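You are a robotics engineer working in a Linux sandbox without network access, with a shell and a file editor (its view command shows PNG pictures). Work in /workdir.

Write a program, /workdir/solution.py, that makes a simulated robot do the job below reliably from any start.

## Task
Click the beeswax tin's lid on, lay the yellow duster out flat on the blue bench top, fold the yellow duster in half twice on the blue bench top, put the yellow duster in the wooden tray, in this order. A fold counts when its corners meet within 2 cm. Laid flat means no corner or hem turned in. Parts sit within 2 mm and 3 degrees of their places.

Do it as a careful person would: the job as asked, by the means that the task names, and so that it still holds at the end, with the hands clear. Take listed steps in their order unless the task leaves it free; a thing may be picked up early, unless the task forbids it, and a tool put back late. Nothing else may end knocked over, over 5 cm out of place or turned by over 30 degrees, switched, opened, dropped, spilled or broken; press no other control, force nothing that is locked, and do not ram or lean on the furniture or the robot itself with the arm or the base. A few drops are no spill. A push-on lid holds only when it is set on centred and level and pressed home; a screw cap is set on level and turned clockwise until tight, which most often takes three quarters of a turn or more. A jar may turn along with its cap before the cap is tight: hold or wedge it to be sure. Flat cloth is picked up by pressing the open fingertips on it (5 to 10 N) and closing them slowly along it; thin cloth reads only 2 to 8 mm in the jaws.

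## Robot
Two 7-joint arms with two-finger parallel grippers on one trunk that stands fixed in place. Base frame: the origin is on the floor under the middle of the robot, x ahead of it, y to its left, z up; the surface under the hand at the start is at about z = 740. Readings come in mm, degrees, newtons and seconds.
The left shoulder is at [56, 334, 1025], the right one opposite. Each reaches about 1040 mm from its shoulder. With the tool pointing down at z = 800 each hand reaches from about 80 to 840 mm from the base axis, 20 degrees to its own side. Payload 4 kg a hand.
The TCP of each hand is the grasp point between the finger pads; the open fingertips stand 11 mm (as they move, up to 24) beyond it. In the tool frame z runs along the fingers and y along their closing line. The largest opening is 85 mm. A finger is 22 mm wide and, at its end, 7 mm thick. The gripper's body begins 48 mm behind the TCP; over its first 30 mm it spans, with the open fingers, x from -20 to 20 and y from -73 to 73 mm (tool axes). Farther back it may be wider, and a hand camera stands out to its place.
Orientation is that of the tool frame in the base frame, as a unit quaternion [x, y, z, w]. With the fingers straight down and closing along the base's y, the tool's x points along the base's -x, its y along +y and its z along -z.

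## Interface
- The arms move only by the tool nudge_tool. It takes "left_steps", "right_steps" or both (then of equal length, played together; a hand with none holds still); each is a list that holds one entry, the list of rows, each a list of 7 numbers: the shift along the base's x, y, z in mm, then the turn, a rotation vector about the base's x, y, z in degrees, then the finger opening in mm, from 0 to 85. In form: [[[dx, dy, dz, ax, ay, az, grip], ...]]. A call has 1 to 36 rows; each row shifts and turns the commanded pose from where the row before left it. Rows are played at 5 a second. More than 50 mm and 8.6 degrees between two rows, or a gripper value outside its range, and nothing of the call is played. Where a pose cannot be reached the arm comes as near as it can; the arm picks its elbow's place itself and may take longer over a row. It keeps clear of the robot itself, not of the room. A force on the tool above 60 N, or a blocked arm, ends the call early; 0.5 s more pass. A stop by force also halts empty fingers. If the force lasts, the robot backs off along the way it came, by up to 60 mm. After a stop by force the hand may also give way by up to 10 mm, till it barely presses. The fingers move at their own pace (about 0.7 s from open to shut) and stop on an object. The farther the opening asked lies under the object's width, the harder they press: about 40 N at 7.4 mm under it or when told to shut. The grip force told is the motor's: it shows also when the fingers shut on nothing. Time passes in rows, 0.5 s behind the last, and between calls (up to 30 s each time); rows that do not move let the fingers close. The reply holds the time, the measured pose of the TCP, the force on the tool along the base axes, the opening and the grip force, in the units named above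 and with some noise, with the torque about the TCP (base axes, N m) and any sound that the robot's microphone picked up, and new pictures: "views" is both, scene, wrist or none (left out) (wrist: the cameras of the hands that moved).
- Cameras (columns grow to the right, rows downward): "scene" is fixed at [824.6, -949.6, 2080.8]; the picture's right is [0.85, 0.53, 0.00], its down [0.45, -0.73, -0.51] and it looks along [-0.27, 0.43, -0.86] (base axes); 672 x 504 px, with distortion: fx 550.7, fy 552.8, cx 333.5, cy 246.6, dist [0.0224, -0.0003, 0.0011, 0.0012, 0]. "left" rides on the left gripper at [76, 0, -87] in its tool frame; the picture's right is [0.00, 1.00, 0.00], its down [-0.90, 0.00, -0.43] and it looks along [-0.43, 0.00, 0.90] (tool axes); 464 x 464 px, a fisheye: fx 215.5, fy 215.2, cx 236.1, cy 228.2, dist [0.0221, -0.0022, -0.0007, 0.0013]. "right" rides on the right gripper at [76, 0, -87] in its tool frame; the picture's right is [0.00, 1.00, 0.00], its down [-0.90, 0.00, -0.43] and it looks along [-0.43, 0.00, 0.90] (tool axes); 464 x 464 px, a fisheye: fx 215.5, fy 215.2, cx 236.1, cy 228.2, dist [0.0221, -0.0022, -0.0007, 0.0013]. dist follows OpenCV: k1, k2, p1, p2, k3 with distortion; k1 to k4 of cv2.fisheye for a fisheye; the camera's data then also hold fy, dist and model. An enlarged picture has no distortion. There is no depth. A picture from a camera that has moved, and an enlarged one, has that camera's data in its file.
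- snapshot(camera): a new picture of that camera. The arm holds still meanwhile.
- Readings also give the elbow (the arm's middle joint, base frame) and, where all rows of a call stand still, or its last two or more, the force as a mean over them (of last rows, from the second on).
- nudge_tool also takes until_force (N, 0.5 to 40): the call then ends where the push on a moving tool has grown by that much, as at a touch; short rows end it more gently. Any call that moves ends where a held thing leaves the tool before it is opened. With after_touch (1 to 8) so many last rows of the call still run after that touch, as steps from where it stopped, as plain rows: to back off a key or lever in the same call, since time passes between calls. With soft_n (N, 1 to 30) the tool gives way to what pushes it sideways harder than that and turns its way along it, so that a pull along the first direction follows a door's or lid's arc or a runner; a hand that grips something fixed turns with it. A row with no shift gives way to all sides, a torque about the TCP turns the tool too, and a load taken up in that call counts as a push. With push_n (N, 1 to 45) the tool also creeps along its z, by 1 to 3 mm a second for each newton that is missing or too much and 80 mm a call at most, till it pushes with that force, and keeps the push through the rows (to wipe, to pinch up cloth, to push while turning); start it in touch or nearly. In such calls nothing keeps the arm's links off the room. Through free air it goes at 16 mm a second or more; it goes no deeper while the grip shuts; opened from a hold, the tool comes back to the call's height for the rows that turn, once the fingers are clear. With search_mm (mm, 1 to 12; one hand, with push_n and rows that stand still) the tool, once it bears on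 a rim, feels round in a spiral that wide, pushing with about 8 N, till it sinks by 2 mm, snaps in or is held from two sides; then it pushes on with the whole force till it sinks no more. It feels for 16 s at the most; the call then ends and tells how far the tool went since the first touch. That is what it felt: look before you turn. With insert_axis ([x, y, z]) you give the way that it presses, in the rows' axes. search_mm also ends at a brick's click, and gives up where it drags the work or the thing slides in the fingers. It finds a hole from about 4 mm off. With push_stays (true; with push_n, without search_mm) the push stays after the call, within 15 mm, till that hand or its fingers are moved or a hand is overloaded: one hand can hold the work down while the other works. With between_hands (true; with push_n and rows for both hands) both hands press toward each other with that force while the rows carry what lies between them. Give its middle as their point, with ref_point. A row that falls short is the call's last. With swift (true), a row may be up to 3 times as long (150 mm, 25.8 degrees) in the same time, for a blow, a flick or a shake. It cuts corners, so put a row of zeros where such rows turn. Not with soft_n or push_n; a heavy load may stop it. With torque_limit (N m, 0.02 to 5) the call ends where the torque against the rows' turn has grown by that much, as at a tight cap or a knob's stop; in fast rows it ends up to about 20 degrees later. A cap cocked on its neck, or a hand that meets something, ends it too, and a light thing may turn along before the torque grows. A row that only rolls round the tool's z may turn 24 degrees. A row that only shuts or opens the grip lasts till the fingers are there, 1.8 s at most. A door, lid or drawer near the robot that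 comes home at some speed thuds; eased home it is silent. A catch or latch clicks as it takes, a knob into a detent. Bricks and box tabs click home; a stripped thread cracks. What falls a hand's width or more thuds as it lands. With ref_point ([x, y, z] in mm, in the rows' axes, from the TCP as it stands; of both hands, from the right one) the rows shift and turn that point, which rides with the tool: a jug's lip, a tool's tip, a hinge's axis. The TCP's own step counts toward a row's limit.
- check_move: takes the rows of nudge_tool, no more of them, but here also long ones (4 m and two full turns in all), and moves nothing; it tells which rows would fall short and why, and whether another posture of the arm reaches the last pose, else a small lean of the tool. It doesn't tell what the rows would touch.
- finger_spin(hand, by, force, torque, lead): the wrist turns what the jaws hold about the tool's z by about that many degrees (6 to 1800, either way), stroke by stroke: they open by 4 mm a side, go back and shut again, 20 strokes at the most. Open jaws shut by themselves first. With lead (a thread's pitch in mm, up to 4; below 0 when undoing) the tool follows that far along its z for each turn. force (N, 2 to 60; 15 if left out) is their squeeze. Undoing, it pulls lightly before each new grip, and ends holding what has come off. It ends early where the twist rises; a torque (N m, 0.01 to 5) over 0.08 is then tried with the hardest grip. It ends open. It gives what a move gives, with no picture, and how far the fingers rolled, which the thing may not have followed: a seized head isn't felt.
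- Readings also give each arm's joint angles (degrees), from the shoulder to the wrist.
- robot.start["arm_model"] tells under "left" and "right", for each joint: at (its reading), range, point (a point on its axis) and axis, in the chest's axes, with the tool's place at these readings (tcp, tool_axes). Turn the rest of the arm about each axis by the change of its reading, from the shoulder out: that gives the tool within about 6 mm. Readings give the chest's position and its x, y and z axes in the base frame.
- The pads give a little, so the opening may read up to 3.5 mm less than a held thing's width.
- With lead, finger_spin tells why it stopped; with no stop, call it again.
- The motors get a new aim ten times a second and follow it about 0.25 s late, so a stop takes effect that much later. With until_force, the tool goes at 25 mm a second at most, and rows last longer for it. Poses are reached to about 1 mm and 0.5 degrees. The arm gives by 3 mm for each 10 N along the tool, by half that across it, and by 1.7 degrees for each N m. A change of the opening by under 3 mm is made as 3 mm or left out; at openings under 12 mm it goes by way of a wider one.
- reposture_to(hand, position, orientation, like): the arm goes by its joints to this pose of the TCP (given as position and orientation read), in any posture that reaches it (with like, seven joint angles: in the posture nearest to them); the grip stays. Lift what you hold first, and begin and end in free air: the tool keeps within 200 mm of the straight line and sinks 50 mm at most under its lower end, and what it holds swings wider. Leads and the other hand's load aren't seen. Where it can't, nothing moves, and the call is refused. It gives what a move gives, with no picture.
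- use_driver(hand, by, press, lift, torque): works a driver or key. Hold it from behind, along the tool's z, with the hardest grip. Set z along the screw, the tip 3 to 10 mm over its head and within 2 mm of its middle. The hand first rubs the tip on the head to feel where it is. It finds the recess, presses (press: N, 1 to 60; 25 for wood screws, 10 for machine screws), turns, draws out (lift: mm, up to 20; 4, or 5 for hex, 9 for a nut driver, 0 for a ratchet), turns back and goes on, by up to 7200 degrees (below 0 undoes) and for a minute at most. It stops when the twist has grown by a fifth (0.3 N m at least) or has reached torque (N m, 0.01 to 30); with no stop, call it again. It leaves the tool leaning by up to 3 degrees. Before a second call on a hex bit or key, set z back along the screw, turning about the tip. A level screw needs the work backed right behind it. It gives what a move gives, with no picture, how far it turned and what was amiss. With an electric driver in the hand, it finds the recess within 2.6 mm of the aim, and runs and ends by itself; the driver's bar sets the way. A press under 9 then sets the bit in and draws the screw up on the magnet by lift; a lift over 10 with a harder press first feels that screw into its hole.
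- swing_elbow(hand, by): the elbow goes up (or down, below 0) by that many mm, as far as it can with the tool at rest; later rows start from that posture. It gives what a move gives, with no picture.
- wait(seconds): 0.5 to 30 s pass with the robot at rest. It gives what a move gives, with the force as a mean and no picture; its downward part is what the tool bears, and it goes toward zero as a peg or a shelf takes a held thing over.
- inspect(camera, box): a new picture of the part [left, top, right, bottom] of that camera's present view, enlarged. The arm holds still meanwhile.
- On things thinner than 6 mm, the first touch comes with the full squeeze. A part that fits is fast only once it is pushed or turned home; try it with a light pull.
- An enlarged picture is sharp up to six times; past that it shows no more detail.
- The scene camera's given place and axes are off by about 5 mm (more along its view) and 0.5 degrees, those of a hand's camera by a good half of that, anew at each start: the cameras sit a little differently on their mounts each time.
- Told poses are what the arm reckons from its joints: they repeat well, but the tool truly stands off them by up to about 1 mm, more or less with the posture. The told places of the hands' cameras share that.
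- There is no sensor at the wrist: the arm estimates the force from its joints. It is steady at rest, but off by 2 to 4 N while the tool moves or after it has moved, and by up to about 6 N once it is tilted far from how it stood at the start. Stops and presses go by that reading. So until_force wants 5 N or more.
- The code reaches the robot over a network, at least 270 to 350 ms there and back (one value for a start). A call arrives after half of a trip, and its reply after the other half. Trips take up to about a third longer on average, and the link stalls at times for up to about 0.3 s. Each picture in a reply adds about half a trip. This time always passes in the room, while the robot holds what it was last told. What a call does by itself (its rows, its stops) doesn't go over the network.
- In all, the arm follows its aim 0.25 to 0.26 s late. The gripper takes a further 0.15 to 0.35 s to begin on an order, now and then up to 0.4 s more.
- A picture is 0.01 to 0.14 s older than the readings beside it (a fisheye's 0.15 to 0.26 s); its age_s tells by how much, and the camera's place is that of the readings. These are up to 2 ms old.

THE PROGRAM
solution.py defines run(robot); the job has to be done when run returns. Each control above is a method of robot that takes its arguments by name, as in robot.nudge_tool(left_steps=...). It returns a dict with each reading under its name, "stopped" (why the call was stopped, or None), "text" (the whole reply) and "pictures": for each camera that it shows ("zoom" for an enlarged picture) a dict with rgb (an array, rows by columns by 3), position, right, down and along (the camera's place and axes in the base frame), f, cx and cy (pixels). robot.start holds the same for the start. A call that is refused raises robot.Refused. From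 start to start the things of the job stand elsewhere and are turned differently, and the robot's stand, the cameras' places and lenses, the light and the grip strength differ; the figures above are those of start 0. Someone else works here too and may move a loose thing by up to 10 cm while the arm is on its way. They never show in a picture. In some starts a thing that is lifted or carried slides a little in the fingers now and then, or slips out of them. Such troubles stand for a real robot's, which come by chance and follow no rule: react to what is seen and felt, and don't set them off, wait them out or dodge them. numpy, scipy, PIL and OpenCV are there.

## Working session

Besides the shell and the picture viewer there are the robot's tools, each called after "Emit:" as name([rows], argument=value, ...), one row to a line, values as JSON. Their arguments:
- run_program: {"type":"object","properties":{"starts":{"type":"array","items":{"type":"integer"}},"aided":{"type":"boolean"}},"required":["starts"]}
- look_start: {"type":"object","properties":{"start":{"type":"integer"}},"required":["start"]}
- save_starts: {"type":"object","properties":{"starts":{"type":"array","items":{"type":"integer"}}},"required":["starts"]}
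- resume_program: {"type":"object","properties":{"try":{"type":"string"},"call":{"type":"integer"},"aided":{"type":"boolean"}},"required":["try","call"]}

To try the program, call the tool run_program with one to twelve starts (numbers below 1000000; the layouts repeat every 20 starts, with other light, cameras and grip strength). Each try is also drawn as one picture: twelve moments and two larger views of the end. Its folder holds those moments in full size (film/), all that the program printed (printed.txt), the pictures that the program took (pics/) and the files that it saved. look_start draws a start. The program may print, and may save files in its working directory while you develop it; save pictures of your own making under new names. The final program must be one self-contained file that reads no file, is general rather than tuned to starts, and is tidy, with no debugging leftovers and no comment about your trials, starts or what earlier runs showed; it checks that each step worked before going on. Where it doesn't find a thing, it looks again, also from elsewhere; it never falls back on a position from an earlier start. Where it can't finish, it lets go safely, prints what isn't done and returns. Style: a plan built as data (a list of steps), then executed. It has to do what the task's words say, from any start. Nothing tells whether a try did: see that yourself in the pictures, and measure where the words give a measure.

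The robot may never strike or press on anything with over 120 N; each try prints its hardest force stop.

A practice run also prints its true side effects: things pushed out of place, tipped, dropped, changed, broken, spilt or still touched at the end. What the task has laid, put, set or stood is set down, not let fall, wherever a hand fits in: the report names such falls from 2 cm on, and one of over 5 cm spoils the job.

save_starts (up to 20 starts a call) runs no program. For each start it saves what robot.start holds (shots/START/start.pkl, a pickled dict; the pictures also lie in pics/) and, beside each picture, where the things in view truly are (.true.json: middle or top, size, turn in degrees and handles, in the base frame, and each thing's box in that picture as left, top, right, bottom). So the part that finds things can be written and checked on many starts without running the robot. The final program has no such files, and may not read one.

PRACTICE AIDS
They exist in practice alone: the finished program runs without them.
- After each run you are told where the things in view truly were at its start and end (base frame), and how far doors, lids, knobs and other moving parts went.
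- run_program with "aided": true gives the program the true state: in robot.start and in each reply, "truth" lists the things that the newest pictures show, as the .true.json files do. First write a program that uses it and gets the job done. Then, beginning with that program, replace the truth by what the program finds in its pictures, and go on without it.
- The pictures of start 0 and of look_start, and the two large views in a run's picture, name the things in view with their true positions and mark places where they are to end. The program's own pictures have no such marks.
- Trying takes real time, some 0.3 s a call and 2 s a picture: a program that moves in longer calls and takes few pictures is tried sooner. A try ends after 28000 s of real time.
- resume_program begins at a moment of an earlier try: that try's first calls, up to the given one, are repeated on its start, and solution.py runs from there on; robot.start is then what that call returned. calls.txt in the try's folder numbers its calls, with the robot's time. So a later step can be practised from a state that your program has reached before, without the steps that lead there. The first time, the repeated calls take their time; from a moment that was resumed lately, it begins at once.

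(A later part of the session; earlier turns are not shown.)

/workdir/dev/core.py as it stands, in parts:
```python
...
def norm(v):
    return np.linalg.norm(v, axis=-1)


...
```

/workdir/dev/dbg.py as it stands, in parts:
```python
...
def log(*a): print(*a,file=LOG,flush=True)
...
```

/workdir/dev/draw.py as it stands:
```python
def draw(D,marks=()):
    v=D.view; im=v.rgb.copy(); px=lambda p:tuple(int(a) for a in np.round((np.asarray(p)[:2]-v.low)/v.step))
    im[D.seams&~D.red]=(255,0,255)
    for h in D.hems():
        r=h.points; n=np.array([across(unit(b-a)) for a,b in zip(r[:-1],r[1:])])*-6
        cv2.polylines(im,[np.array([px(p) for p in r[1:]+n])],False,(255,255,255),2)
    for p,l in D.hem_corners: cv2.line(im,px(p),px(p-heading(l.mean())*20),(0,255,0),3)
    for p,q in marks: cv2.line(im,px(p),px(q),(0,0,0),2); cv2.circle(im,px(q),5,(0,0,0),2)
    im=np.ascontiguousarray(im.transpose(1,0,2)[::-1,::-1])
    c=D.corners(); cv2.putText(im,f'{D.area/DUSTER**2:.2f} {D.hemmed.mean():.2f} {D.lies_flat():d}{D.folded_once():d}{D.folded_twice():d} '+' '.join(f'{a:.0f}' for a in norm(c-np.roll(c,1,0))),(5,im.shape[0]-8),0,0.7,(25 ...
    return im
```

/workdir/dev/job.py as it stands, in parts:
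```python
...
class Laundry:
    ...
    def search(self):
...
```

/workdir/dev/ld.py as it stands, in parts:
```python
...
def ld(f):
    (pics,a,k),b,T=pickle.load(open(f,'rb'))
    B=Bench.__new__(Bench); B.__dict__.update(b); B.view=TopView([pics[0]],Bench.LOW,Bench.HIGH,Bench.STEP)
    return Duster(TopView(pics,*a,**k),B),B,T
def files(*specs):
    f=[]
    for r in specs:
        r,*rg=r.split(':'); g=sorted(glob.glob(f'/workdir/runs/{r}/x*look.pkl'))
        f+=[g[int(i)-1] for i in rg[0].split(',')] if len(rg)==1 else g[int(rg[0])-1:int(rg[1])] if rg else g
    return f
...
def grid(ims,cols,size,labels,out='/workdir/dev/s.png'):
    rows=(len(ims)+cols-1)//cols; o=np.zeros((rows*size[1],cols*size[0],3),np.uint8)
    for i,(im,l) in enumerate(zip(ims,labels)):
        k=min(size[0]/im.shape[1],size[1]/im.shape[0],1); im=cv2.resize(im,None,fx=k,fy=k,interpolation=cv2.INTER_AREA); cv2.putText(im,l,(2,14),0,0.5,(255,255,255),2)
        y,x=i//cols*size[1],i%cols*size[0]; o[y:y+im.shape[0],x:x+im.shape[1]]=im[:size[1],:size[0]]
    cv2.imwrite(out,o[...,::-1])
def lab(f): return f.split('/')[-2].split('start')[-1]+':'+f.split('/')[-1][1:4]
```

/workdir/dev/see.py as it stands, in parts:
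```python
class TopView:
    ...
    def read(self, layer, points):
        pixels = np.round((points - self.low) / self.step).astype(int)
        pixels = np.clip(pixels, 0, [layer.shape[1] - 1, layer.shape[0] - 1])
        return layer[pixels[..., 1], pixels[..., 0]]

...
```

```bash
cd /workdir/dev; python3 t17.py 046; cat > t20.py <<'EOF'
import re,glob,ast,numpy as np,sys
np.set_printoptions(precision=0,suppress=True,linewidth=200)
def cl(l): return np.array(ast.literal_eval(l.split('cloth ')[1].split(' top')[0]),float)
def mx(c): return np.linalg.norm(c[:,None]-c[None],axis=-1).max()
for run in sys.argv[1:]:
  for d in sorted(glob.glob(f'/workdir/runs/{run}_start*')):
    L=open(d+'/log.txt').read().split('\n'); cur=None; order=None
    for i,l in enumerate(L):
        if 'cloth [[' in l and 'SEEN' in L[i-1]: cur=cl(l); n=L[i-1].split()[1][1:4]
        if 'CARRY' not in l and 'STROKE' not in l: continue
        kind=l.split()[1]; j=next((k for k in range(i,len(L)) if 'SEEN' in L[k]),None)
        if j is None: continue
        res3=cl(L[j+1]); res=res3[:,:2]; sp=L[j+2].split()[-1] if 'SPREAD' in L[j+2] else ''
        if 'STROKE' in l and order:
            tr=np.array(re.search(r'trail \[(.*?)\]',l)[1].split(),float); sd=np.array(re.search(r'side \[(.*?)\]',l.split('trail')[1])[1].split(),float)
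            ch=(res-cur[:,:2])[order]
            print(d[-11:],n,'        stroke',*l.split()[1:4],'moved len',ch@tr,'side',ch@sd,'z',res3[order,2],'=> %.0f'%mx(res3),'seen',sp); continue
        if kind not in('fold_once','fold_again','put_away'): continue
        turn=float(l.split()[3]); a=np.radians(turn); Rm=np.array([[np.cos(a),-np.sin(a)],[np.sin(a),np.cos(a)]])
        t=(cur[:,:2]-cur[:,:2].mean(0))@Rm.T; D=np.linalg.norm(res[:,None]-res[None],axis=-1)
        if kind=='fold_once':
            outer=t[:,0]<0; print(d[-11:],n,'fold 1: top-bottom x %.0f'%(res[outer,0].mean()-res[~outer,0].mean()),'=> %.0f'%np.sort(D,axis=1)[:,1].max())
        elif kind=='fold_again':
            up=t[:,0]<0; side=(1 if turn<0 else -1)
            try: order=[int(np.flatnonzero((up==u)&(outer==o))[0]) for u,o in((1,1),(1,0),(0,0),(0,1))]
            except IndexError: continue
            e=(res-res.mean(0))[order]*[-1,side]
            print(d[-11:],n,'  fold 2 length',e[:,0],'out',e[:,1],'z',res3[order,2],'=> %.0f'%mx(res3),'seen',sp)
        elif order:
            e=(res-res.mean(0))[order]; b=t[order]
            print(d[-11:],n,'     tray turn %.0f'%turn,'length',e[:,1],'out',e[:,0],'change',(e-b)[:,1],'side change',(e-b)[:,0],'z',res3[order,2],'=> %.0f'%mx(res3),'seen',sp)
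EOF
python3 t20.py 046
```

```text
046_start52 once open 50 off [-2.4 -0.5] gaps ['2.8/6', '2.5/34'] ['2.5/35', '2.5/34']  => 7
046_start52 again open 79 off [-2.9 -3. ] gaps ['4.5/34', '4.0/34'] ['4.0/34', '4.0/34'] in 7 => 13
046_start53 once open 50 off [ 5.8 -2.4] gaps ['2.7/10', '3.3/3'] ['2.7/9', '2.4/25']  => 29
046_start53 once open 50 off [-1.7  0.2] gaps ['2.7/11', '2.7/11'] ['2.4/11', '2.7/12']  => 16
046_start53 again open 79 off [-2.1 -3.8] gaps ['10.5/25', '4.5/25'] ['10.5/24', '4.5/25'] in 13 => 63
046_start54 once open 50 off [-0.5  0.8] gaps ['4.8/2', '2.7/6'] ['2.4/21', '2.4/21']  => 3
046_start54 again open 80 off [0.5 1.8] gaps ['4.1/22', '3.6/21'] ['4.1/22', '3.6/22'] in 1 => 44
046_start54 once open 51 off [-5.7  0.5] gaps ['5.3/4', '3.2/4'] ['2.4/21', '2.4/21']  => 16
046_start54 again open 80 off [-2.2 -1.3] gaps ['13.6/19', '6.0/17'] ['4.1/21', '5.6/21'] in 12 => 30
046_start56 once open 51 off [-0.8  6.1] gaps ['2.6/10', '2.6/7'] ['2.3/9', '2.3/28']  => 17
046_start56 again open 80 off [-1.4  0.3] gaps ['4.0/29', '4.0/28'] ['4.0/29', '4.0/29'] in 11 => 29
046_start57 once open 50 off [-3.6  1.2] gaps ['4.9/3', '4.0/3'] ['2.3/24', '2.3/25']  => 4
046_start57 again open 80 off [-0.9 -0.2] gaps ['4.0/25', '3.6/24'] ['4.0/25', '3.6/24'] in 4 => 11
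046_start58 once open 51 off [ 0.1 -2.3] gaps ['3.1/3', '2.4/33'] ['2.4/32', '2.4/32']  => 10
046_start58 again open 78 off [-1.5 -0.8] gaps ['4.3/32', '5.2/19'] ['4.0/32', '4.0/32'] in 8 => 16
046_start61 once open 51 off [ 1.3 10.4] gaps ['2.9/4', '4.1/2'] ['2.4/27', '2.4/28']  => 39
046_start61 again open 79 off [ 8.9 12. ] gaps ['4.3/27', '3.6/27'] ['4.3/27', '3.6/28'] in 30 => 23
046_start62 once open 51 off [ 1. -3.] gaps ['2.4/25', '4.4/4'] ['2.4/25', '2.4/25']  => 10
046_start62 again open 79 off [2.8 5.2] gaps ['4.4/17', '4.0/25'] ['4.0/26', '3.6/26'] in 3 => 19
046_start63 once open 50 off [9.1 0.2] gaps ['2.8/8', '4.4/4'] ['2.8/8', '2.4/28']  => 26
046_start63 again open 80 off [-2.5 -1.7] gaps ['4.0/28', '6.0/14'] ['3.6/28', '6.8/4'] in 17 => 33
046_start52 010 fold 1: top-bottom x 0 => 7
046_start52 011   fold 2 length [-2.  7. -0. -5.] out [ 0. -4.  3.  0.] z [746. 743. 742. 741.] => 13 seen 7
046_start52 012      tray turn -89 length [-15.   5.   4.   5.] out [ 6. -4.  0. -2.] change [-13.  -2.   4.  10.] side change [ 6. -1. -3. -3.] z [748. 749. 747. 746.] => 23 seen 24
046_start52 013         stroke len -14 3.5 moved len [-13. -13. -13. -13.] side [0. 1. 1. 1.] z [748. 750. 747. 746.] => 23 seen 23
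046_start52 014         stroke side -10 3.5 moved len [2. 1. 1. 1.] side [ -9.  -9. -10. -10.] z [748. 750. 747. 746.] => 24 seen 26
046_start52 015         stroke len 10 8.0 moved len [8. 8. 8. 8.] side [-3. -4. -3. -3.] z [748. 749. 747. 746.] => 24 seen 26
046_start52 016         stroke side 10 8.0 moved len [-1. -1. -1. -1.] side [7. 8. 8. 8.] z [748. 749. 747. 746.] => 24 seen 23
046_start53 006 fold 1: top-bottom x 16 => 27
046_start53 010 fold 1: top-bottom x -4 => 13
046_start53 011   fold 2 length [ -7.  -6.  28. -15.] out [ 15.  -5. -28.  18.] z [748. 752. 741. 744.] => 63 seen 75
046_start54 005 fold 1: top-bottom x 0 => 1
046_start54 006   fold 2 length [ -3.  -3.  19. -13.] out [  8.   8. -22.   6.] z [746. 745. 747. 741.] => 44 seen 46
046_start54 011 fold 1: top-bottom x 2 => 12
046_start54 012   fold 2 length [-3. -2. 15. -9.] out [  7.   5. -14.   2.] z [753. 741. 741. 742.] => 30 seen 24
046_start54 013         stroke len -10 3.5 moved len [-7. -8. -8. -8.] side [1. 0. 1. 1.] z [752. 741. 741. 742.] => 30 seen 26
046_start54 014         stroke side 10 3.5 moved len [-2. -3. -1. -2.] side [8. 8. 8. 7.] z [753. 741. 741. 742.] => 30 seen 27
046_start54 015      tray turn -94 length [-20.  -4.  17.   7.] out [ 14.   4. -11.  -6.] change [-16.  -3.   2.  16.] side change [ 8. -2.  2. -8.] z [758. 746. 746. 746.] => 46 seen 37
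046_start54 016         stroke len -14 3.5 moved len [-12. -13. -12. -12.] side [0. 0. 1. 1.] z [757. 746. 746. 746.] => 47 seen 35
046_start54 017         stroke side -10 3.5 moved len [2. 2. 2. 2.] side [-9. -9. -9. -9.] z [758. 746. 746. 747.] => 47 seen 35
046_start54 018         stroke len 10 8.0 moved len [9. 9. 8. 9.] side [-2. -2. -3. -3.] z [758. 746. 746. 747.] => 47 seen 34
046_start54 019         stroke side 10 8.0 moved len [-3. -2. -1. -2.] side [6. 6. 7. 7.] z [756. 746. 746. 746.] => 46 seen 33
046_start56 007 fold 1: top-bottom x 4 => 11
046_start56 008   fold 2 length [-11.   6.   5.  -1.] out [14. -8. -5. -1.] z [749. 742. 742. 741.] => 29 seen 28
046_start56 009         stroke len -10 3.5 moved len [-14. -11. -10. -11.] side [5. 2. 3. 2.] z [748. 742. 742. 741.] => 24 seen 23
046_start56 010         stroke side 10 3.5 moved len [-3. -3. -2. -2.] side [7. 6. 8. 9.] z [747. 743. 742. 741.] => 23 seen 23
046_start56 011      tray turn -88 length [-11.   4.   4.   4.] out [12. -4. -4. -4.] change [-4. -2.  1.  6.] side change [-1.  2.  1. -2.] z [755. 751. 749. 746.] => 23 seen 39
046_start56 012         stroke len -14 3.5 moved len [-13. -11. -13. -13.] side [5. 2. 1. 1.] z [759. 750. 749. 746.] => 23 seen 38
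046_start56 013         stroke side -10 3.5 moved len [2. 0. 2. 2.] side [-11. -10. -10. -10.] z [755. 750. 749. 746.] => 21 seen 37
046_start56 014         stroke len 10 8.0 moved len [9. 9. 8. 8.] side [-3. -4. -3. -3.] z [755. 750. 749. 746.] => 22 seen 35
046_start56 015         stroke side 10 8.0 moved len [-2. -1. -1.  0.] side [5. 6. 6. 6.] z [755. 750. 749. 746.] => 21 seen 41
046_start57 006 fold 1: top-bottom x -2 => 4
046_start57 007   fold 2 length [ 3.  1.  3. -7.] out [ 2. -2. -2.  2.] z [744. 743. 741. 741.] => 11 seen 7
046_start57 008      tray turn -95 length [-4. -5. -3. 11.] out [ 3. -1. -0. -1.] change [-7. -6. -6. 18.] side change [-0.  0.  2. -2.] z [751. 749. 748. 746.] => 16 seen 16
046_start57 009         stroke len -14 8.0 moved len [-13. -13. -13. -13.] side [0. 0. 0. 0.] z [751. 749. 748. 746.] => 16 seen 16
046_start57 010         stroke side -10 8.0 moved len [0. 0. 0. 0.] side [-8. -9. -8. -8.] z [751. 749. 748. 746.] => 16 seen 15
046_start57 011         stroke len 10 3.5 moved len [10.  9.  9.  9.] side [-2. -1. -2. -2.] z [751. 749. 748. 746.] => 17 seen 16
046_start57 012         stroke side 10 3.5 moved len [-4. -3. -3. -3.] side [9. 8. 9. 9.] z [751. 749. 748. 746.] => 16 seen 15
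046_start58 006 fold 1: top-bottom x -4 => 8
046_start58 007   fold 2 length [-3.  6.  3. -7.] out [ 2. -2. -4.  5.] z [751. 746. 741. 741.] => 16 seen 5
046_start58 008      tray turn -90 length [-3.  4.  1. -3.] out [ 0. -2. -2.  4.] change [ 0. -2. -2.  4.] side change [-1.  1.  2. -1.] z [758. 752. 746. 746.] => 13 seen 5
046_start58 009         stroke len -14 3.5 moved len [-13. -13. -13. -14.] side [1. 1. 2. 1.] z [758. 752. 747. 746.] => 12 seen 5
046_start58 010         stroke side -10 3.5 moved len [2. 2. 2. 2.] side [ -8.  -9. -10.  -9.] z [758. 752. 747. 746.] => 13 seen 11
046_start58 011         stroke len 10 8.0 moved len [9. 9. 9. 9.] side [-3. -3. -2. -2.] z [758. 752. 747. 746.] => 12 seen 11
046_start58 012         stroke side 10 8.0 moved len [-1. -1. -1. -1.] side [7. 8. 7. 7.] z [758. 752. 747. 746.] => 12 seen 5
046_start61 007 fold 1: top-bottom x 6 => 30
046_start61 008   fold 2 length [  6.   6.   4. -15.] out [-2. -3. -1.  7.] z [745. 743. 743. 741.] => 23 seen 13
046_start61 009      tray turn -94 length [ 2.  4.  0. -6.] out [-2. -4.  0.  6.] change [-3. -2. -3.  9.] side change [-1. -1.  1. -0.] z [753. 751. 750. 746.] => 14 seen 10
046_start61 010         stroke len -14 8.0 moved len [-13. -13. -13. -13.] side [-1. -1. -1. -2.] z [753. 751. 750. 746.] => 15 seen 11
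046_start61 011         stroke side -10 8.0 moved len [-1. -1. -1. -2.] side [-10. -10. -10.  -9.] z [753. 751. 750. 746.] => 14 seen 10
046_start61 012         stroke len 10 3.5 moved len [8. 8. 8. 8.] side [-1. -1. -1. -1.] z [752. 751. 750. 746.] => 14 seen 10
046_start61 013         stroke side 10 3.5 moved len [-2. -2. -2. -2.] side [11. 11. 10. 10.] z [753. 751. 751. 746.] => 14 seen 10
046_start62 009 fold 1: top-bottom x 2 => 3
046_start62 010   fold 2 length [ 7.  8. -6. -8.] out [ 4.  4. -8. -2.] z [748. 741. 742. 741.] => 19 seen 12
046_start62 011      tray turn -97 length [ 0. -2. -1.  2.] out [ 6.  8. -8. -6.] change [-6. -9.  5. 10.] side change [ 1.  2. -0. -3.] z [755. 746. 748. 746.] => 17 seen 24
046_start62 012         stroke len -14 3.5 moved len [-14. -14. -14. -14.] side [ 0. -1. -1. -1.] z [756. 746. 748. 746.] => 16 seen 25
046_start62 013         stroke side -10 3.5 moved len [ 1. -0. -0.  0.] side [-10. -10. -10.  -9.] z [754. 746. 748. 746.] => 16 seen 26
046_start62 014         stroke len 10 8.0 moved len [11. 11. 11. 10.] side [-3. -3. -3. -3.] z [756. 746. 748. 746.] => 16 seen 29
046_start62 015         stroke side 10 8.0 moved len [ 1. -0. -0. -0.] side [8. 8. 8. 8.] z [756. 746. 748. 746.] => 16 seen 27
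046_start63 009 fold 1: top-bottom x 5 => 17
046_start63 010   fold 2 length [ -5.  19.  -3. -10.] out [-10.  -5.   6.   9.] z [768. 748. 741. 741.] => 33 seen 16
046_start63 011         stroke len -10 8.0 moved len [-6. -9. -8. -8.] side [ 2. -1.  0. -1.] z [768. 746. 741. 741.] => 36 seen 16
046_start63 012         stroke side 10 8.0 moved len [-3. -2. -2. -3.] side [6. 6. 5. 6.] z [768. 746. 741. 741.] => 35 seen 15
046_start63 013      tray turn -86 length [-18.  14.   0.   3.] out [-18.  -8.  12.  14.] change [-10.  -5.   3.  12.] side change [-6. -3.  5.  4.] z [780. 760. 748. 746.] => 51 seen 42
046_start63 014         stroke len -14 8.0 moved len [-22. -14. -14. -13.] side [-0.  1. -0. -0.] z [766. 757. 748. 746.] => 40 seen 72
046_start63 015         stroke side -10 8.0 moved len [0. 1. 2. 2.] side [-10. -10.  -9.  -9.] z [764. 756. 748. 746.] => 38 seen 72
046_start63 016         stroke len 10 3.5 moved len [10. 10. 10. 10.] side [-3. -2. -2. -2.] z [765. 757. 748. 746.] => 38 seen 71
046_start63 017         stroke side 10 3.5 moved len [-3. -3. -3. -3.] side [7. 8. 8. 8.] z [764. 753. 748. 746.] => 36 seen 70
```

```bash
cd /workdir/dev; ./mk.sh core.py see.py plan.py job.py draw.py; cat > t21.py <<'EOF'
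from ld import *
ims=[];Ls=[]
for spec in sys.argv[1:]:
  for f in files(spec):
    D,B,T=ld(f); c=np.array(T['yellow duster']['own_corners']); v=D.view
    im=v.rgb.copy(); px=lambda p:tuple(int(a) for a in np.round((np.asarray(p)[:2]-v.low)/v.step))
    for i,p in enumerate(c): cv2.circle(im,px(p),2,(0,0,0) if i%2==0 else (255,255,255),-1)
    ims.append(up(im)); Ls.append(lab(f)+' d%.0f z%s'%(norm(c[1]-c[3]),(c[:,2]-740).astype(int).tolist()))
grid(ims,4,(440,440),Ls)
EOF
python3 t21.py 046_start53:6,10 046_start54:11 046_start56:7 046_start61:7 046_start62:9 046_start63:9 046_start55:13 046_start57:6 046_start59:7,9 046_start52:6
```

```text
(no output)
```

View /workdir/dev/s.png

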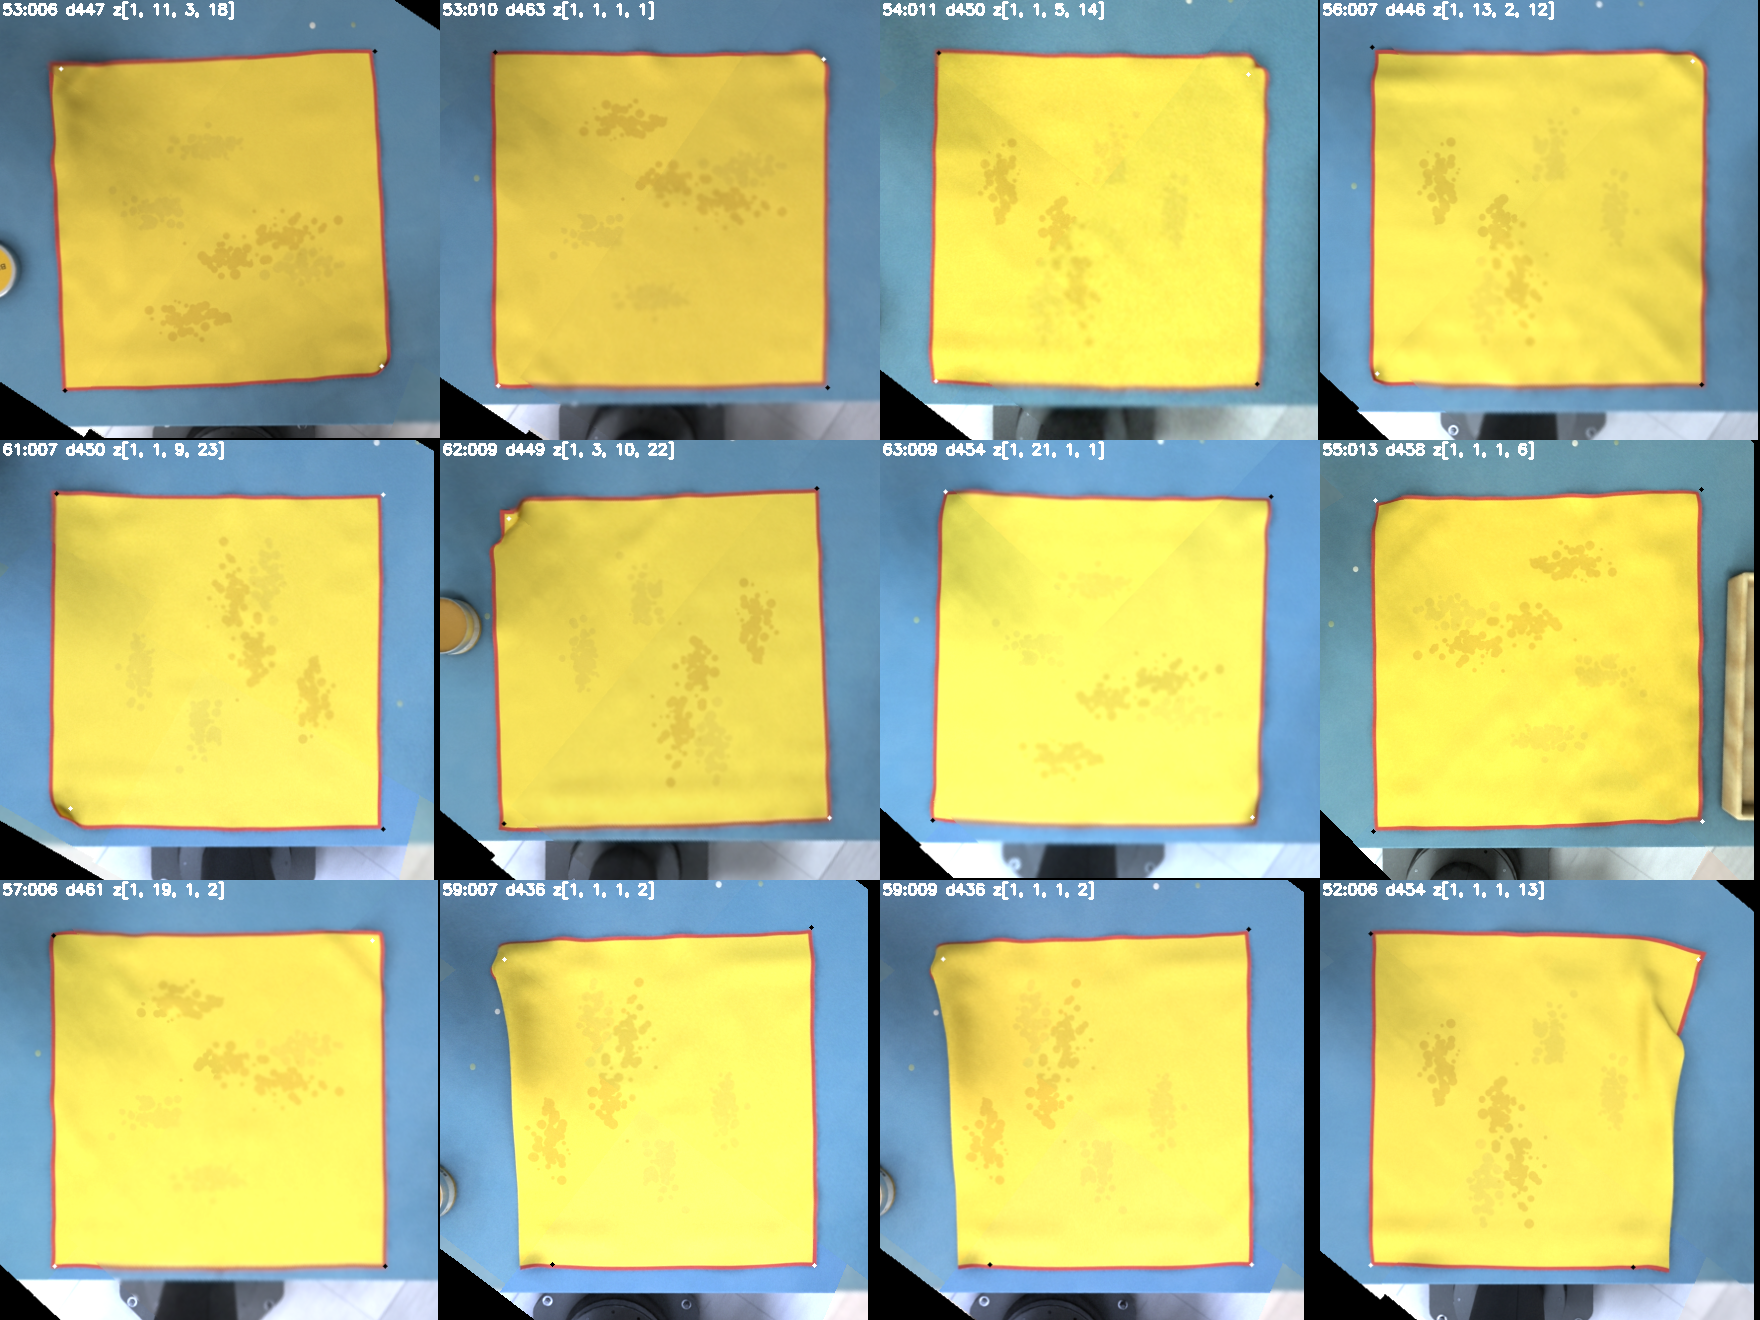

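```bash
cd /workdir/dev; awk '/x004_look/{p=1} p' ../runs/046_start60/log.txt | cut -c1-260 | head -50; python3 t21.py 046_start60:3,4 046_start52:4,5,8 046_start55:9,11 046_start59:3,4,5 046_start61:5 046_start62:7
```

```text
   SEEN x004_look #104 area 0.84 hemmed 0.54 flaps [35, 26] flat 0 once 0 twice 0 [298.  299.9 298.6 300.8] [ 322.6 -295.4  622.5 -292.8  624.8    5.8  324.     2.6]
   cloth [[319, -261, 741], [322, 5, 741], [591, 9, 742], [592, -254, 766]] top 766.0 open 0.8 DIST [266, 269, 264, 274, 383, 375]
   check: every row is in reach
   CARRY spread turn -90 width 229 left bite [346.2 -51.9] az -85 yaw 5 lean [0. 0.] -> [ 651.   -15.5 1111.3] yaw -90; right bite [573.4 -52.6] az -90 yaw 0 lean [0. 0.] -> [ 651.  -244.5 1111.3] yaw -90;
[press_on] t=191.6 #106 real=4290 l:[343.5, -26.9, 799.6] F[0.2, 1.9, 0.0] T[-0.39, -0.04, 0.11] g50.4/0.0 r:[573.1, -27.9, 799.2] F[0.2, 0.5, 2.5] T[0.23, 0.23, 0.04] g50.1/0.0 [ 93  61  74 105 -63  69  -2] [ 13  59 -39  70  37  63 -53]
   MOVED? False
   MOVED? False
[press_on] t=195.7 #109 real=4300 l:[344.5, -26.8, 764.0] F[-0.1, 1.5, -0.5] T[-0.34, -0.01, 0.12] g50.4/0.1 r:[573.3, -27.8, 763.5] F[-0.7, -0.4, 2.5] T[0.22, 0.06, 0.01] g50.1/0.1 [ 91  63  70 106 -68  66   0] [ 13  61 -37  71  38  59 -54]
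[press_on] t=197.5 #110 real=4306 l:[344.4, -27.8, 762.6] F[-1.0, 2.8, 8.1] T[-0.14, 0.11, 0.03] g50.7/1.7 r:[573.8, -27.6, 762.3] F[-1.8, -1.3, 6.9] T[0.35, 0.03, 0.04] g50.4/0.5 [ 91  63  70 106 -68  66   0] [ 13  62 -37  71  38  59 -54]
[pinch] t=199.8 #111 real=4318 l:[347.3, -52.6, 766.0] F[0.3, 2.9, 8.3] T[-0.24, 0.13, -0.01] g2.5/40.7 r:[574.9, -51.3, 765.8] F[-0.7, 0.8, 8.7] T[0.14, -0.05, -0.12] g4.5/13.2 [ 92  64  70 102 -67  66  -4] [ 10  60 -36  74  38  57 -53]
[pinch] t=201.0 #112 real=4322 l:[345.9, -52.4, 768.5] F[0.8, 2.3, 0.2] T[-0.3, 0.07, -0.06] g2.5/40.7 r:[573.2, -52.7, 766.4] F[-0.7, 0.8, 2.1] T[0.02, 0.12, -0.04] g2.8/6.9 [ 92  64  70 102 -66  66  -4] [ 11  60 -36  74  37  58 -53]
[pinch] t=202.5 #113 real=4327 l:[345.8, -52.4, 768.5] F[0.5, 2.3, 0.2] T[-0.3, 0.08, -0.05] g2.5/40.5 r:[573.3, -52.8, 766.0] F[-0.3, 0.6, 2.0] T[0.02, 0.06, -0.06] g3.6/0.3 [ 92  64  70 102 -66  66  -4] [ 11  60 -36  74  37  58 -53]
[pinch] t=203.9 #114 real=4332 l:[345.9, -52.3, 768.5] F[0.9, 2.2, 0.2] T[-0.29, 0.08, -0.06] g2.5/40.7 r:[573.0, -52.7, 766.4] F[-1.0, 0.9, 1.6] T[0.09, 0.0, -0.03] g2.0/40.7 [ 92  64  70 102 -66  66  -4] [ 11  60 -36  74  37  58 -53]
[follow] t=208.5 #115 real=4356 l:[644.0, -12.4, 1132.3] F[0.8, 0.7, -1.5] T[-0.44, 0.14, -0.1] g2.5/40.7 r:[644.4, -245.5, 1132.8] F[-1.3, 2.7, 0.5] T[0.06, -0.05, 0.03] g2.0/40.7 [ 47  44  58  38 -44  91  75] [  -6   28  -27   60   15   77 -107]
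[stretch] t=210.4 #116 real=4365 l:[643.8, -11.2, 1132.3] F[0.0, -1.0, -1.4] T[-0.36, -0.14, 0.06] g2.5/40.8 r:[644.5, -246.1, 1132.4] F[-1.2, 3.2, 1.2] T[0.21, -0.12, -0.02] g2.0/40.8 [ 47  45  57  37 -44  92  76] [  -6   28  -27   60   15   77 -108]
     > stopped in row 6 (left hand): the force on the tool changed by as much as was asked; the commanded pose now lies on the row's line, as far along as the tool got
   STRETCH taut True width 220
   LAY forward
[follow] t=215.6 #117 real=4392 l:[178.5, -18.0, 776.6] F[1.1, 1.8, -0.5] T[-0.37, 0.29, 0.12] g2.5/41.4 r:[180.7, -239.7, 775.4] F[1.1, 1.8, 0.8] T[0.14, 0.05, 0.07] g2.0/41.3 [ 88  46  45 115 -55  59  87] [   9   38  -22  138   12   31 -138]
[set_down] t=217.2 #118 real=4398 l:[178.4, -17.9, 776.5] F[1.2, 1.8, -0.2] T[-0.35, 0.33, 0.1] g22.4/0.0 r:[180.7, -239.6, 775.4] F[0.5, 1.9, 0.5] T[0.13, 0.13, -0.17] g22.1/0.1 [ 88  46  45 115 -55  59  87] [   9   38  -22  138   12   31 -138]
[set_down] t=218.6 #119 real=4403 l:[144.2, -17.4, 786.9] F[1.3, 3.2, -0.1] T[-0.36, 0.32, 0.26] g22.4/0.1 r:[147.2, -239.5, 785.4] F[0.7, 1.1, 0.7] T[0.18, 0.19, -0.12] g22.1/0.1 [ 93  44  45 118 -55  57  83] [  12   35  -23  143    9   28 -140]
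[set_down] t=220.2 #120 real=4408 l:[145.0, 11.8, 866.4] F[-1.3, 1.6, -2.2] T[-0.22, 0.06, -0.04] g22.4/0.0 r:[148.1, -268.8, 864.6] F[1.2, 1.0, 0.5] T[0.06, 0.17, -0.17] g22.1/0.1 [ 98  32  53 119 -43  63  76] [   0   21  -29  138    4   51 -130]
[view_from] t=223.6 #121 real=4422 l:[265.7, -62.3, 1061.8] F[1.9, 2.9, -1.4] T[-0.61, 0.38, 0.0] g85.1/0.0 r:[399.6, -480.2, 1052.7] F[-0.2, 0.4, 1.0] T[0.17, 0.05, -0.11] g22.1/0.0 [105  30  72  83 -28  88  34] [-74  22 -70  94  20  79 -37]
[unwind] t=227.8 #123 real=4427 l:[400.2, 478.7, 1054.6] F[0.7, 2.1, -0.4] T[-0.43, 0.1, -0.05] g85.1/0.0 r:[400.5, -480.1, 1052.8] F[-0.1, 0.9, -0.1] T[0.17, 0.08, 0.02] g22.1/0.1 [104 -15 117  96  14  78 -13] [-76  24 -74  93  23  81 -25]
[reposture] t=234.8 #124 real=4434 l:[400.0, 480.1, 1053.4] F[-0.1, 1.2, 0.8] T[-0.06, -0.12, -0.01] g85.1/0.1 r:[400.6, -480.0, 1052.8] F[-0.9, 0.6, 0.7] T[-0.05, 0.04, -0.03] g22.1/0.0 [-14   9  12  96  -2  76   2] [-76  24 -74  93  23  81 -25]
   REPOSTURE left
[unwind] t=235.8 #125 real=4436 l:[399.8, 480.2, 1052.8] F[0.1, 1.9, 0.0] T[-0.26, -0.09, 0.01] g85.1/0.1 r:[399.3, -480.6, 1053.1] F[-0.4, 0.5, 0.6] T[-0.02, 0.03, -0.02] g22.1/0.0 [-14   9  12  95  -2  76   3] [-76  24 -74  94  23  80 -25]
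[reposture] t=240.6 #126 real=4442 l:[399.9, 480.1, 1052.9] F[-0.7, 1.6, -0.1] T[-0.35, -0.18, -0.07] g85.1/0.1 r:[400.0, -480.0, 1053.2] F[0.4, 0.7, 0.6] T[0.02, 0.24, -0.18] g22.1/0.0 [-14   9  12  95  -2  76   3] [-16   9  10  95  -2  76   2]
   REPOSTURE right
[view_from] t=243.5 #127 real=4445 l:[296.9, -66.1, 1062.6] F[0.1, 2.3, -0.3] T[-0.43, 0.03, 0.01] g85.1/0.1 r:[399.9, -480.2, 1053.1] F[0.7, 1.1, 1.6] T[0.1, 0.19, -0.19] g22.1/0.1 [ 41  24 -29  76  11  83 -10] [-16   9  10  96  -2  76   2]
[view_from] t=245.7 #129 real=4450 l:[462.3, -74.4, 1063.4] F[0.3, 2.6, 0.9] T[-0.51, 0.05, 0.05] g85.1/0.1 r:[400.1, -479.9, 1053.1] F[0.8, 1.0, 1.6] T[0.1, 0.27, -0.23] g22.1/0.1 [ 36  39 -22  50  13  93  -7] [-16   9  10  96  -2  76   2]
[view_from] t=249.9 #131 real=4456 l:[401.5, 477.9, 1052.7] F[0.8, 1.8, 1.0] T[-0.33, 0.17, 0.11] g85.1/0.2 r:[315.2, -431.8, 1063.0] F[0.2, 0.0, 1.4] T[0.17, 0.13, -0.12] g85.1/0.0 [-18   9   7  96  -1  76   1] [-14  -4   8 108   1  77   0]
[view_from] t=252.3 #133 real=4461 l:[314.3, 227.3, 1063.8] F[0.0, 3.2, -0.5] T[-0.42, 0.04, 0.06] g85.1/0.0 r:[400.7, -480.1, 1052.7] F[0.0, 1.1, 1.4] T[0.06, 0.03, 0.03] g85.1/0.0 [  5  -4 -16 107  -1  77   1] [-16   9  10  95  -2  76   2]
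[view_from] t=255.6 #135 real=4466 l:[201.4, -56.0, 1063.1] F[-1.4, 1.8, -0.4] T[-0.44, -0.25, -0.01] g85.1/0.0 r:[399.5, -479.5, 1053.2] F[0.6, 1.0, 0.4] T[-0.08, 0.11, 0.01] g85.1/0.0 [ 38  19 -44  86  13  80 -13] [-16   9  10  96  -2  76   2]
[run] t=260.8 #137 real=4473 l:[397.9, 477.9, 1052.5] F[1.2, 2.1, -1.3] T[-0.31, 0.24, 0.0] g85.1/0.0 r:[399.3, -479.5, 1053.3] F[1.1, 0.9, 1.0] T[-0.03, 0.11, 0.02] g85.1/0.2 [-19   9   6  96  -1  76   1] [-15   9  10  96  -1  76   2]
```

View /workdir/dev/s.png

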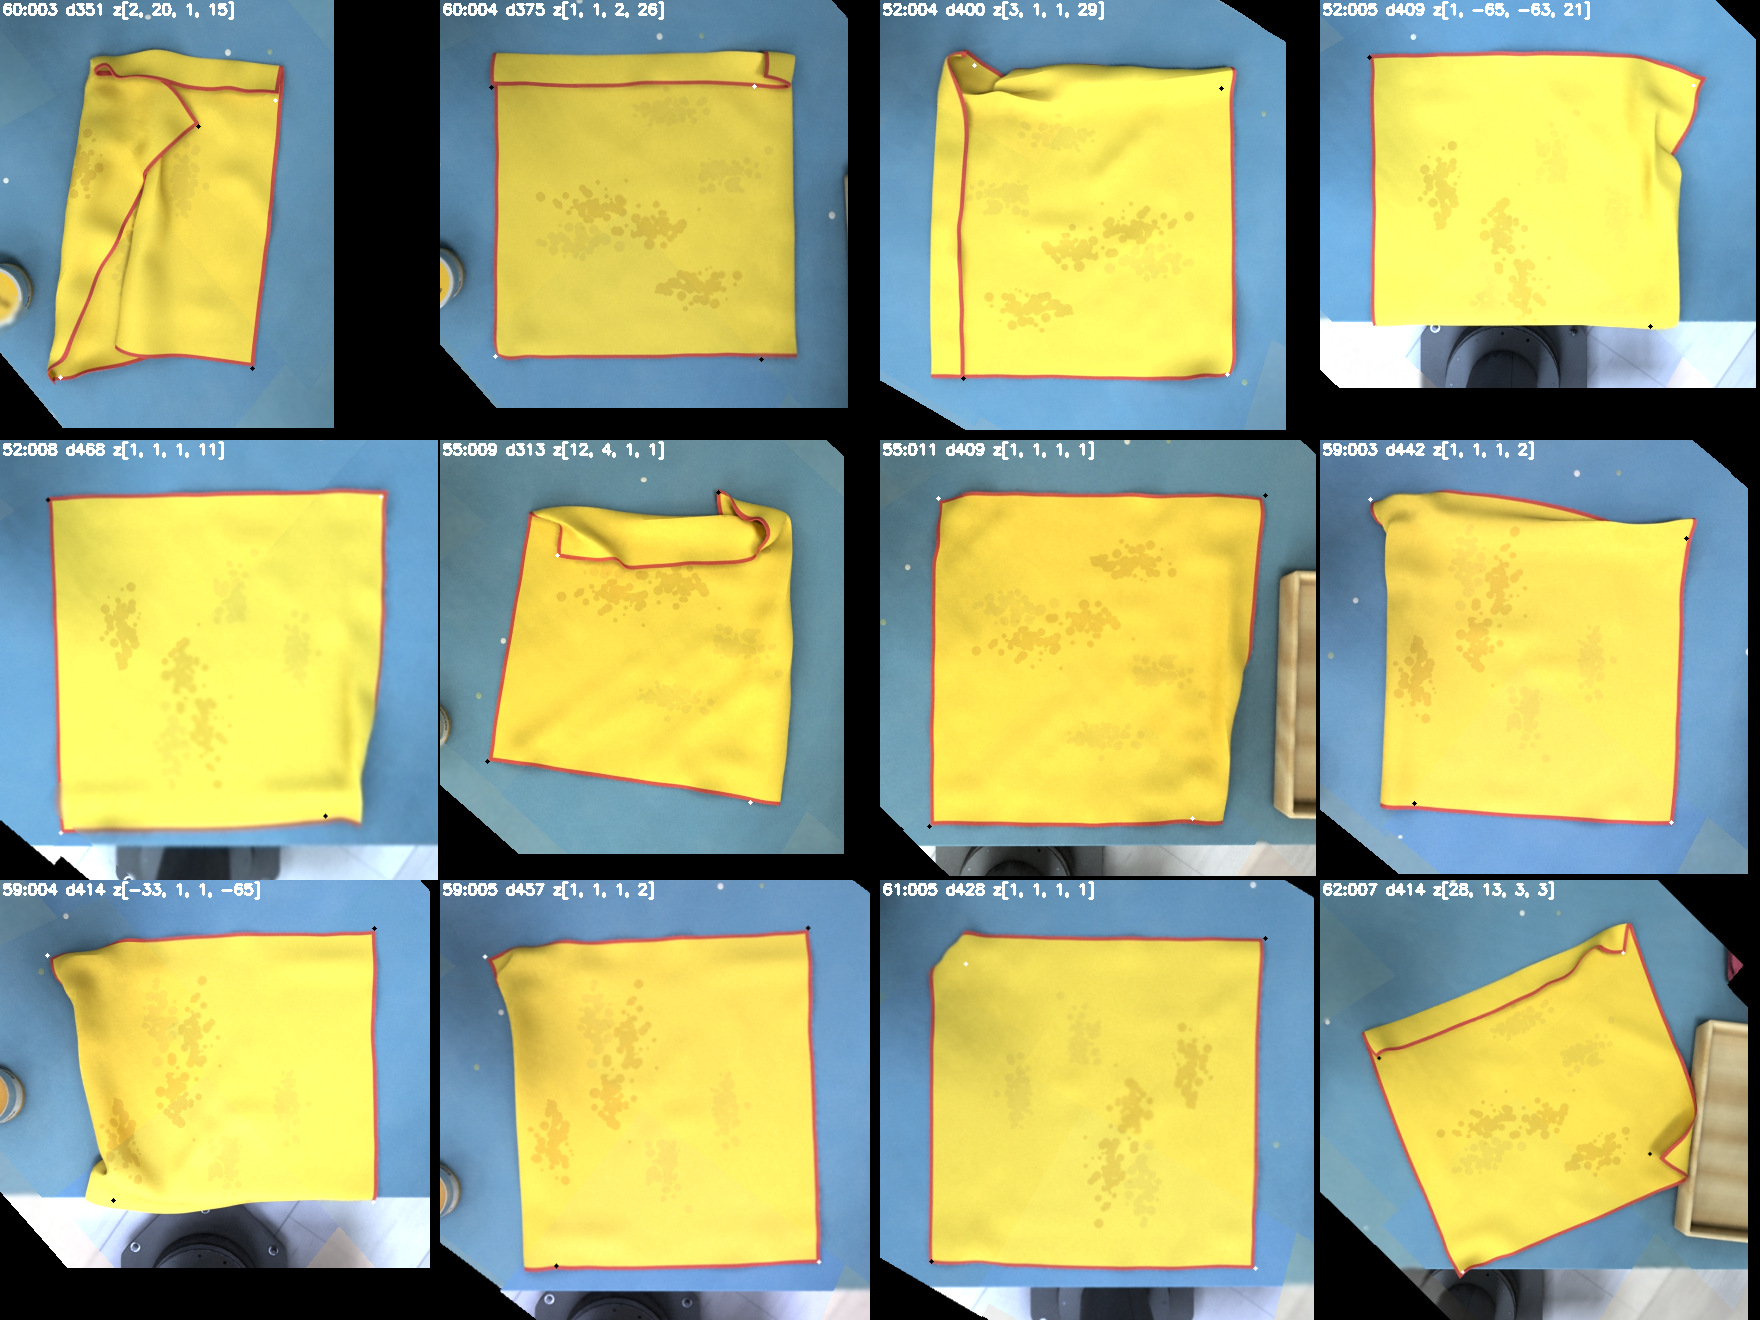

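View /workdir/runs/046_start60/film.png

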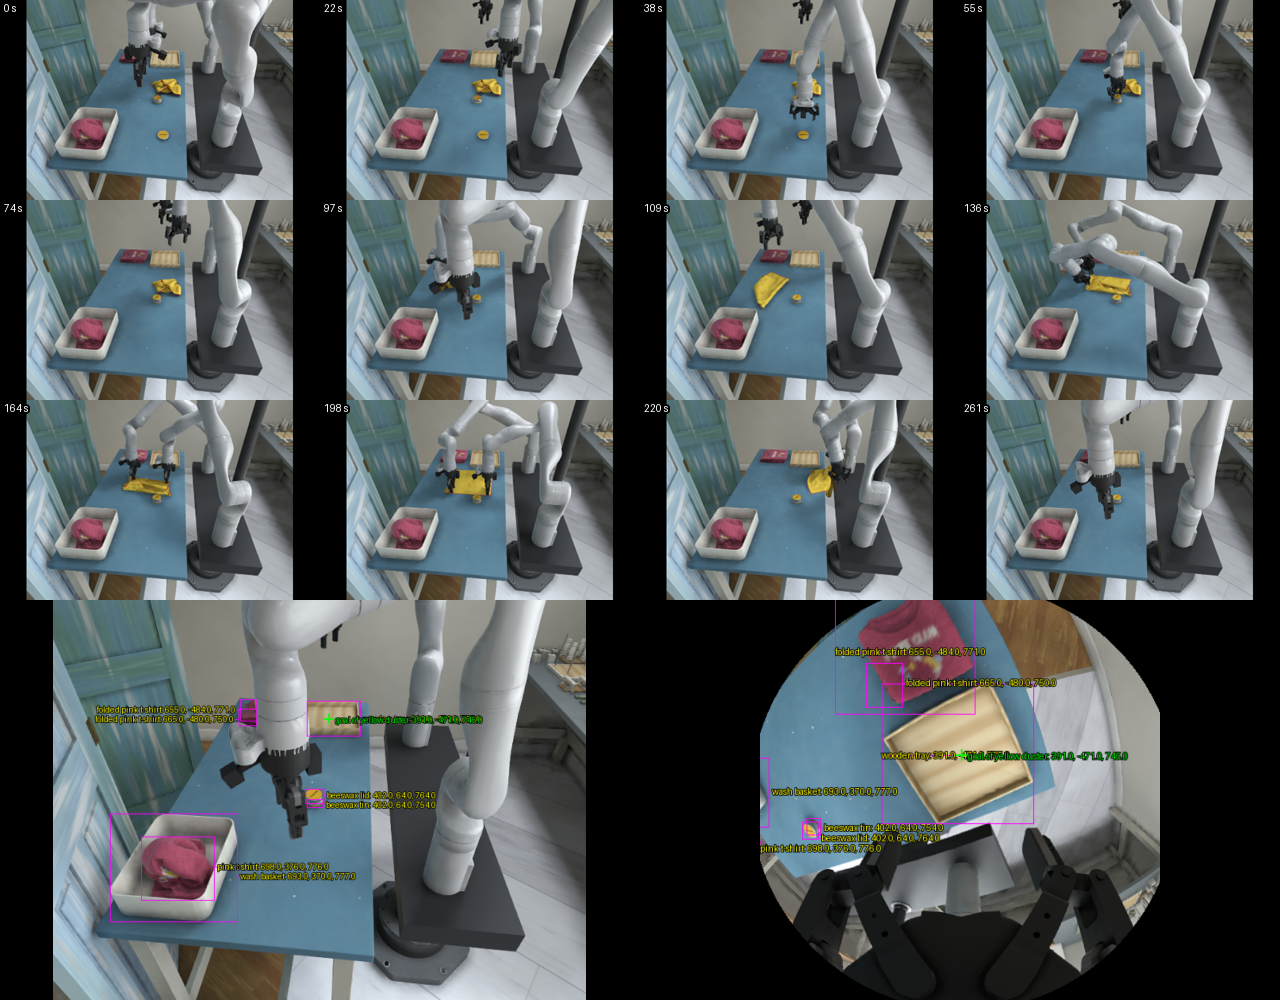

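```bash
cd /workdir/runs/046_start60; ls film; python3 -c "
import cv2,glob
f=sorted(glob.glob('film/*'))
print(f)
im=cv2.imread([x for x in f if '220' in x][0] if any('220' in x for x in f) else f[10]); print(im.shape)
h,w=im.shape[:2]; c=im[int(h*.15):int(h*.65),int(w*.4):int(w*.9)]
cv2.imwrite('/workdir/dev/s.png',cv2.resize(c,None,fx=3,fy=3,interpolation=cv2.INTER_CUBIC))
"; ls pics | tail -12
```

```text
00_0s.png
01_22s.png
02_38s.png
03_55s.png
04_74s.png
05_97s.png
06_109s.png
07_136s.png
08_164s.png
09_198s.png
10_220s.png
11_261s.png
['film/00_0s.png', 'film/01_22s.png', 'film/02_38s.png', 'film/03_55s.png', 'film/04_74s.png', 'film/05_97s.png', 'film/06_109s.png', 'film/07_136s.png', 'film/08_164s.png', 'film/09_198s.png', 'film/10_220s.png', 'film/11_261s.png']
(400, 640, 3)
149_left.json
149_left.png
156_left.json
156_left.png
158_left.json
158_left.png
161_right.json
161_right.png
163_left.json
163_left.png
165_left.json
165_left.png
```

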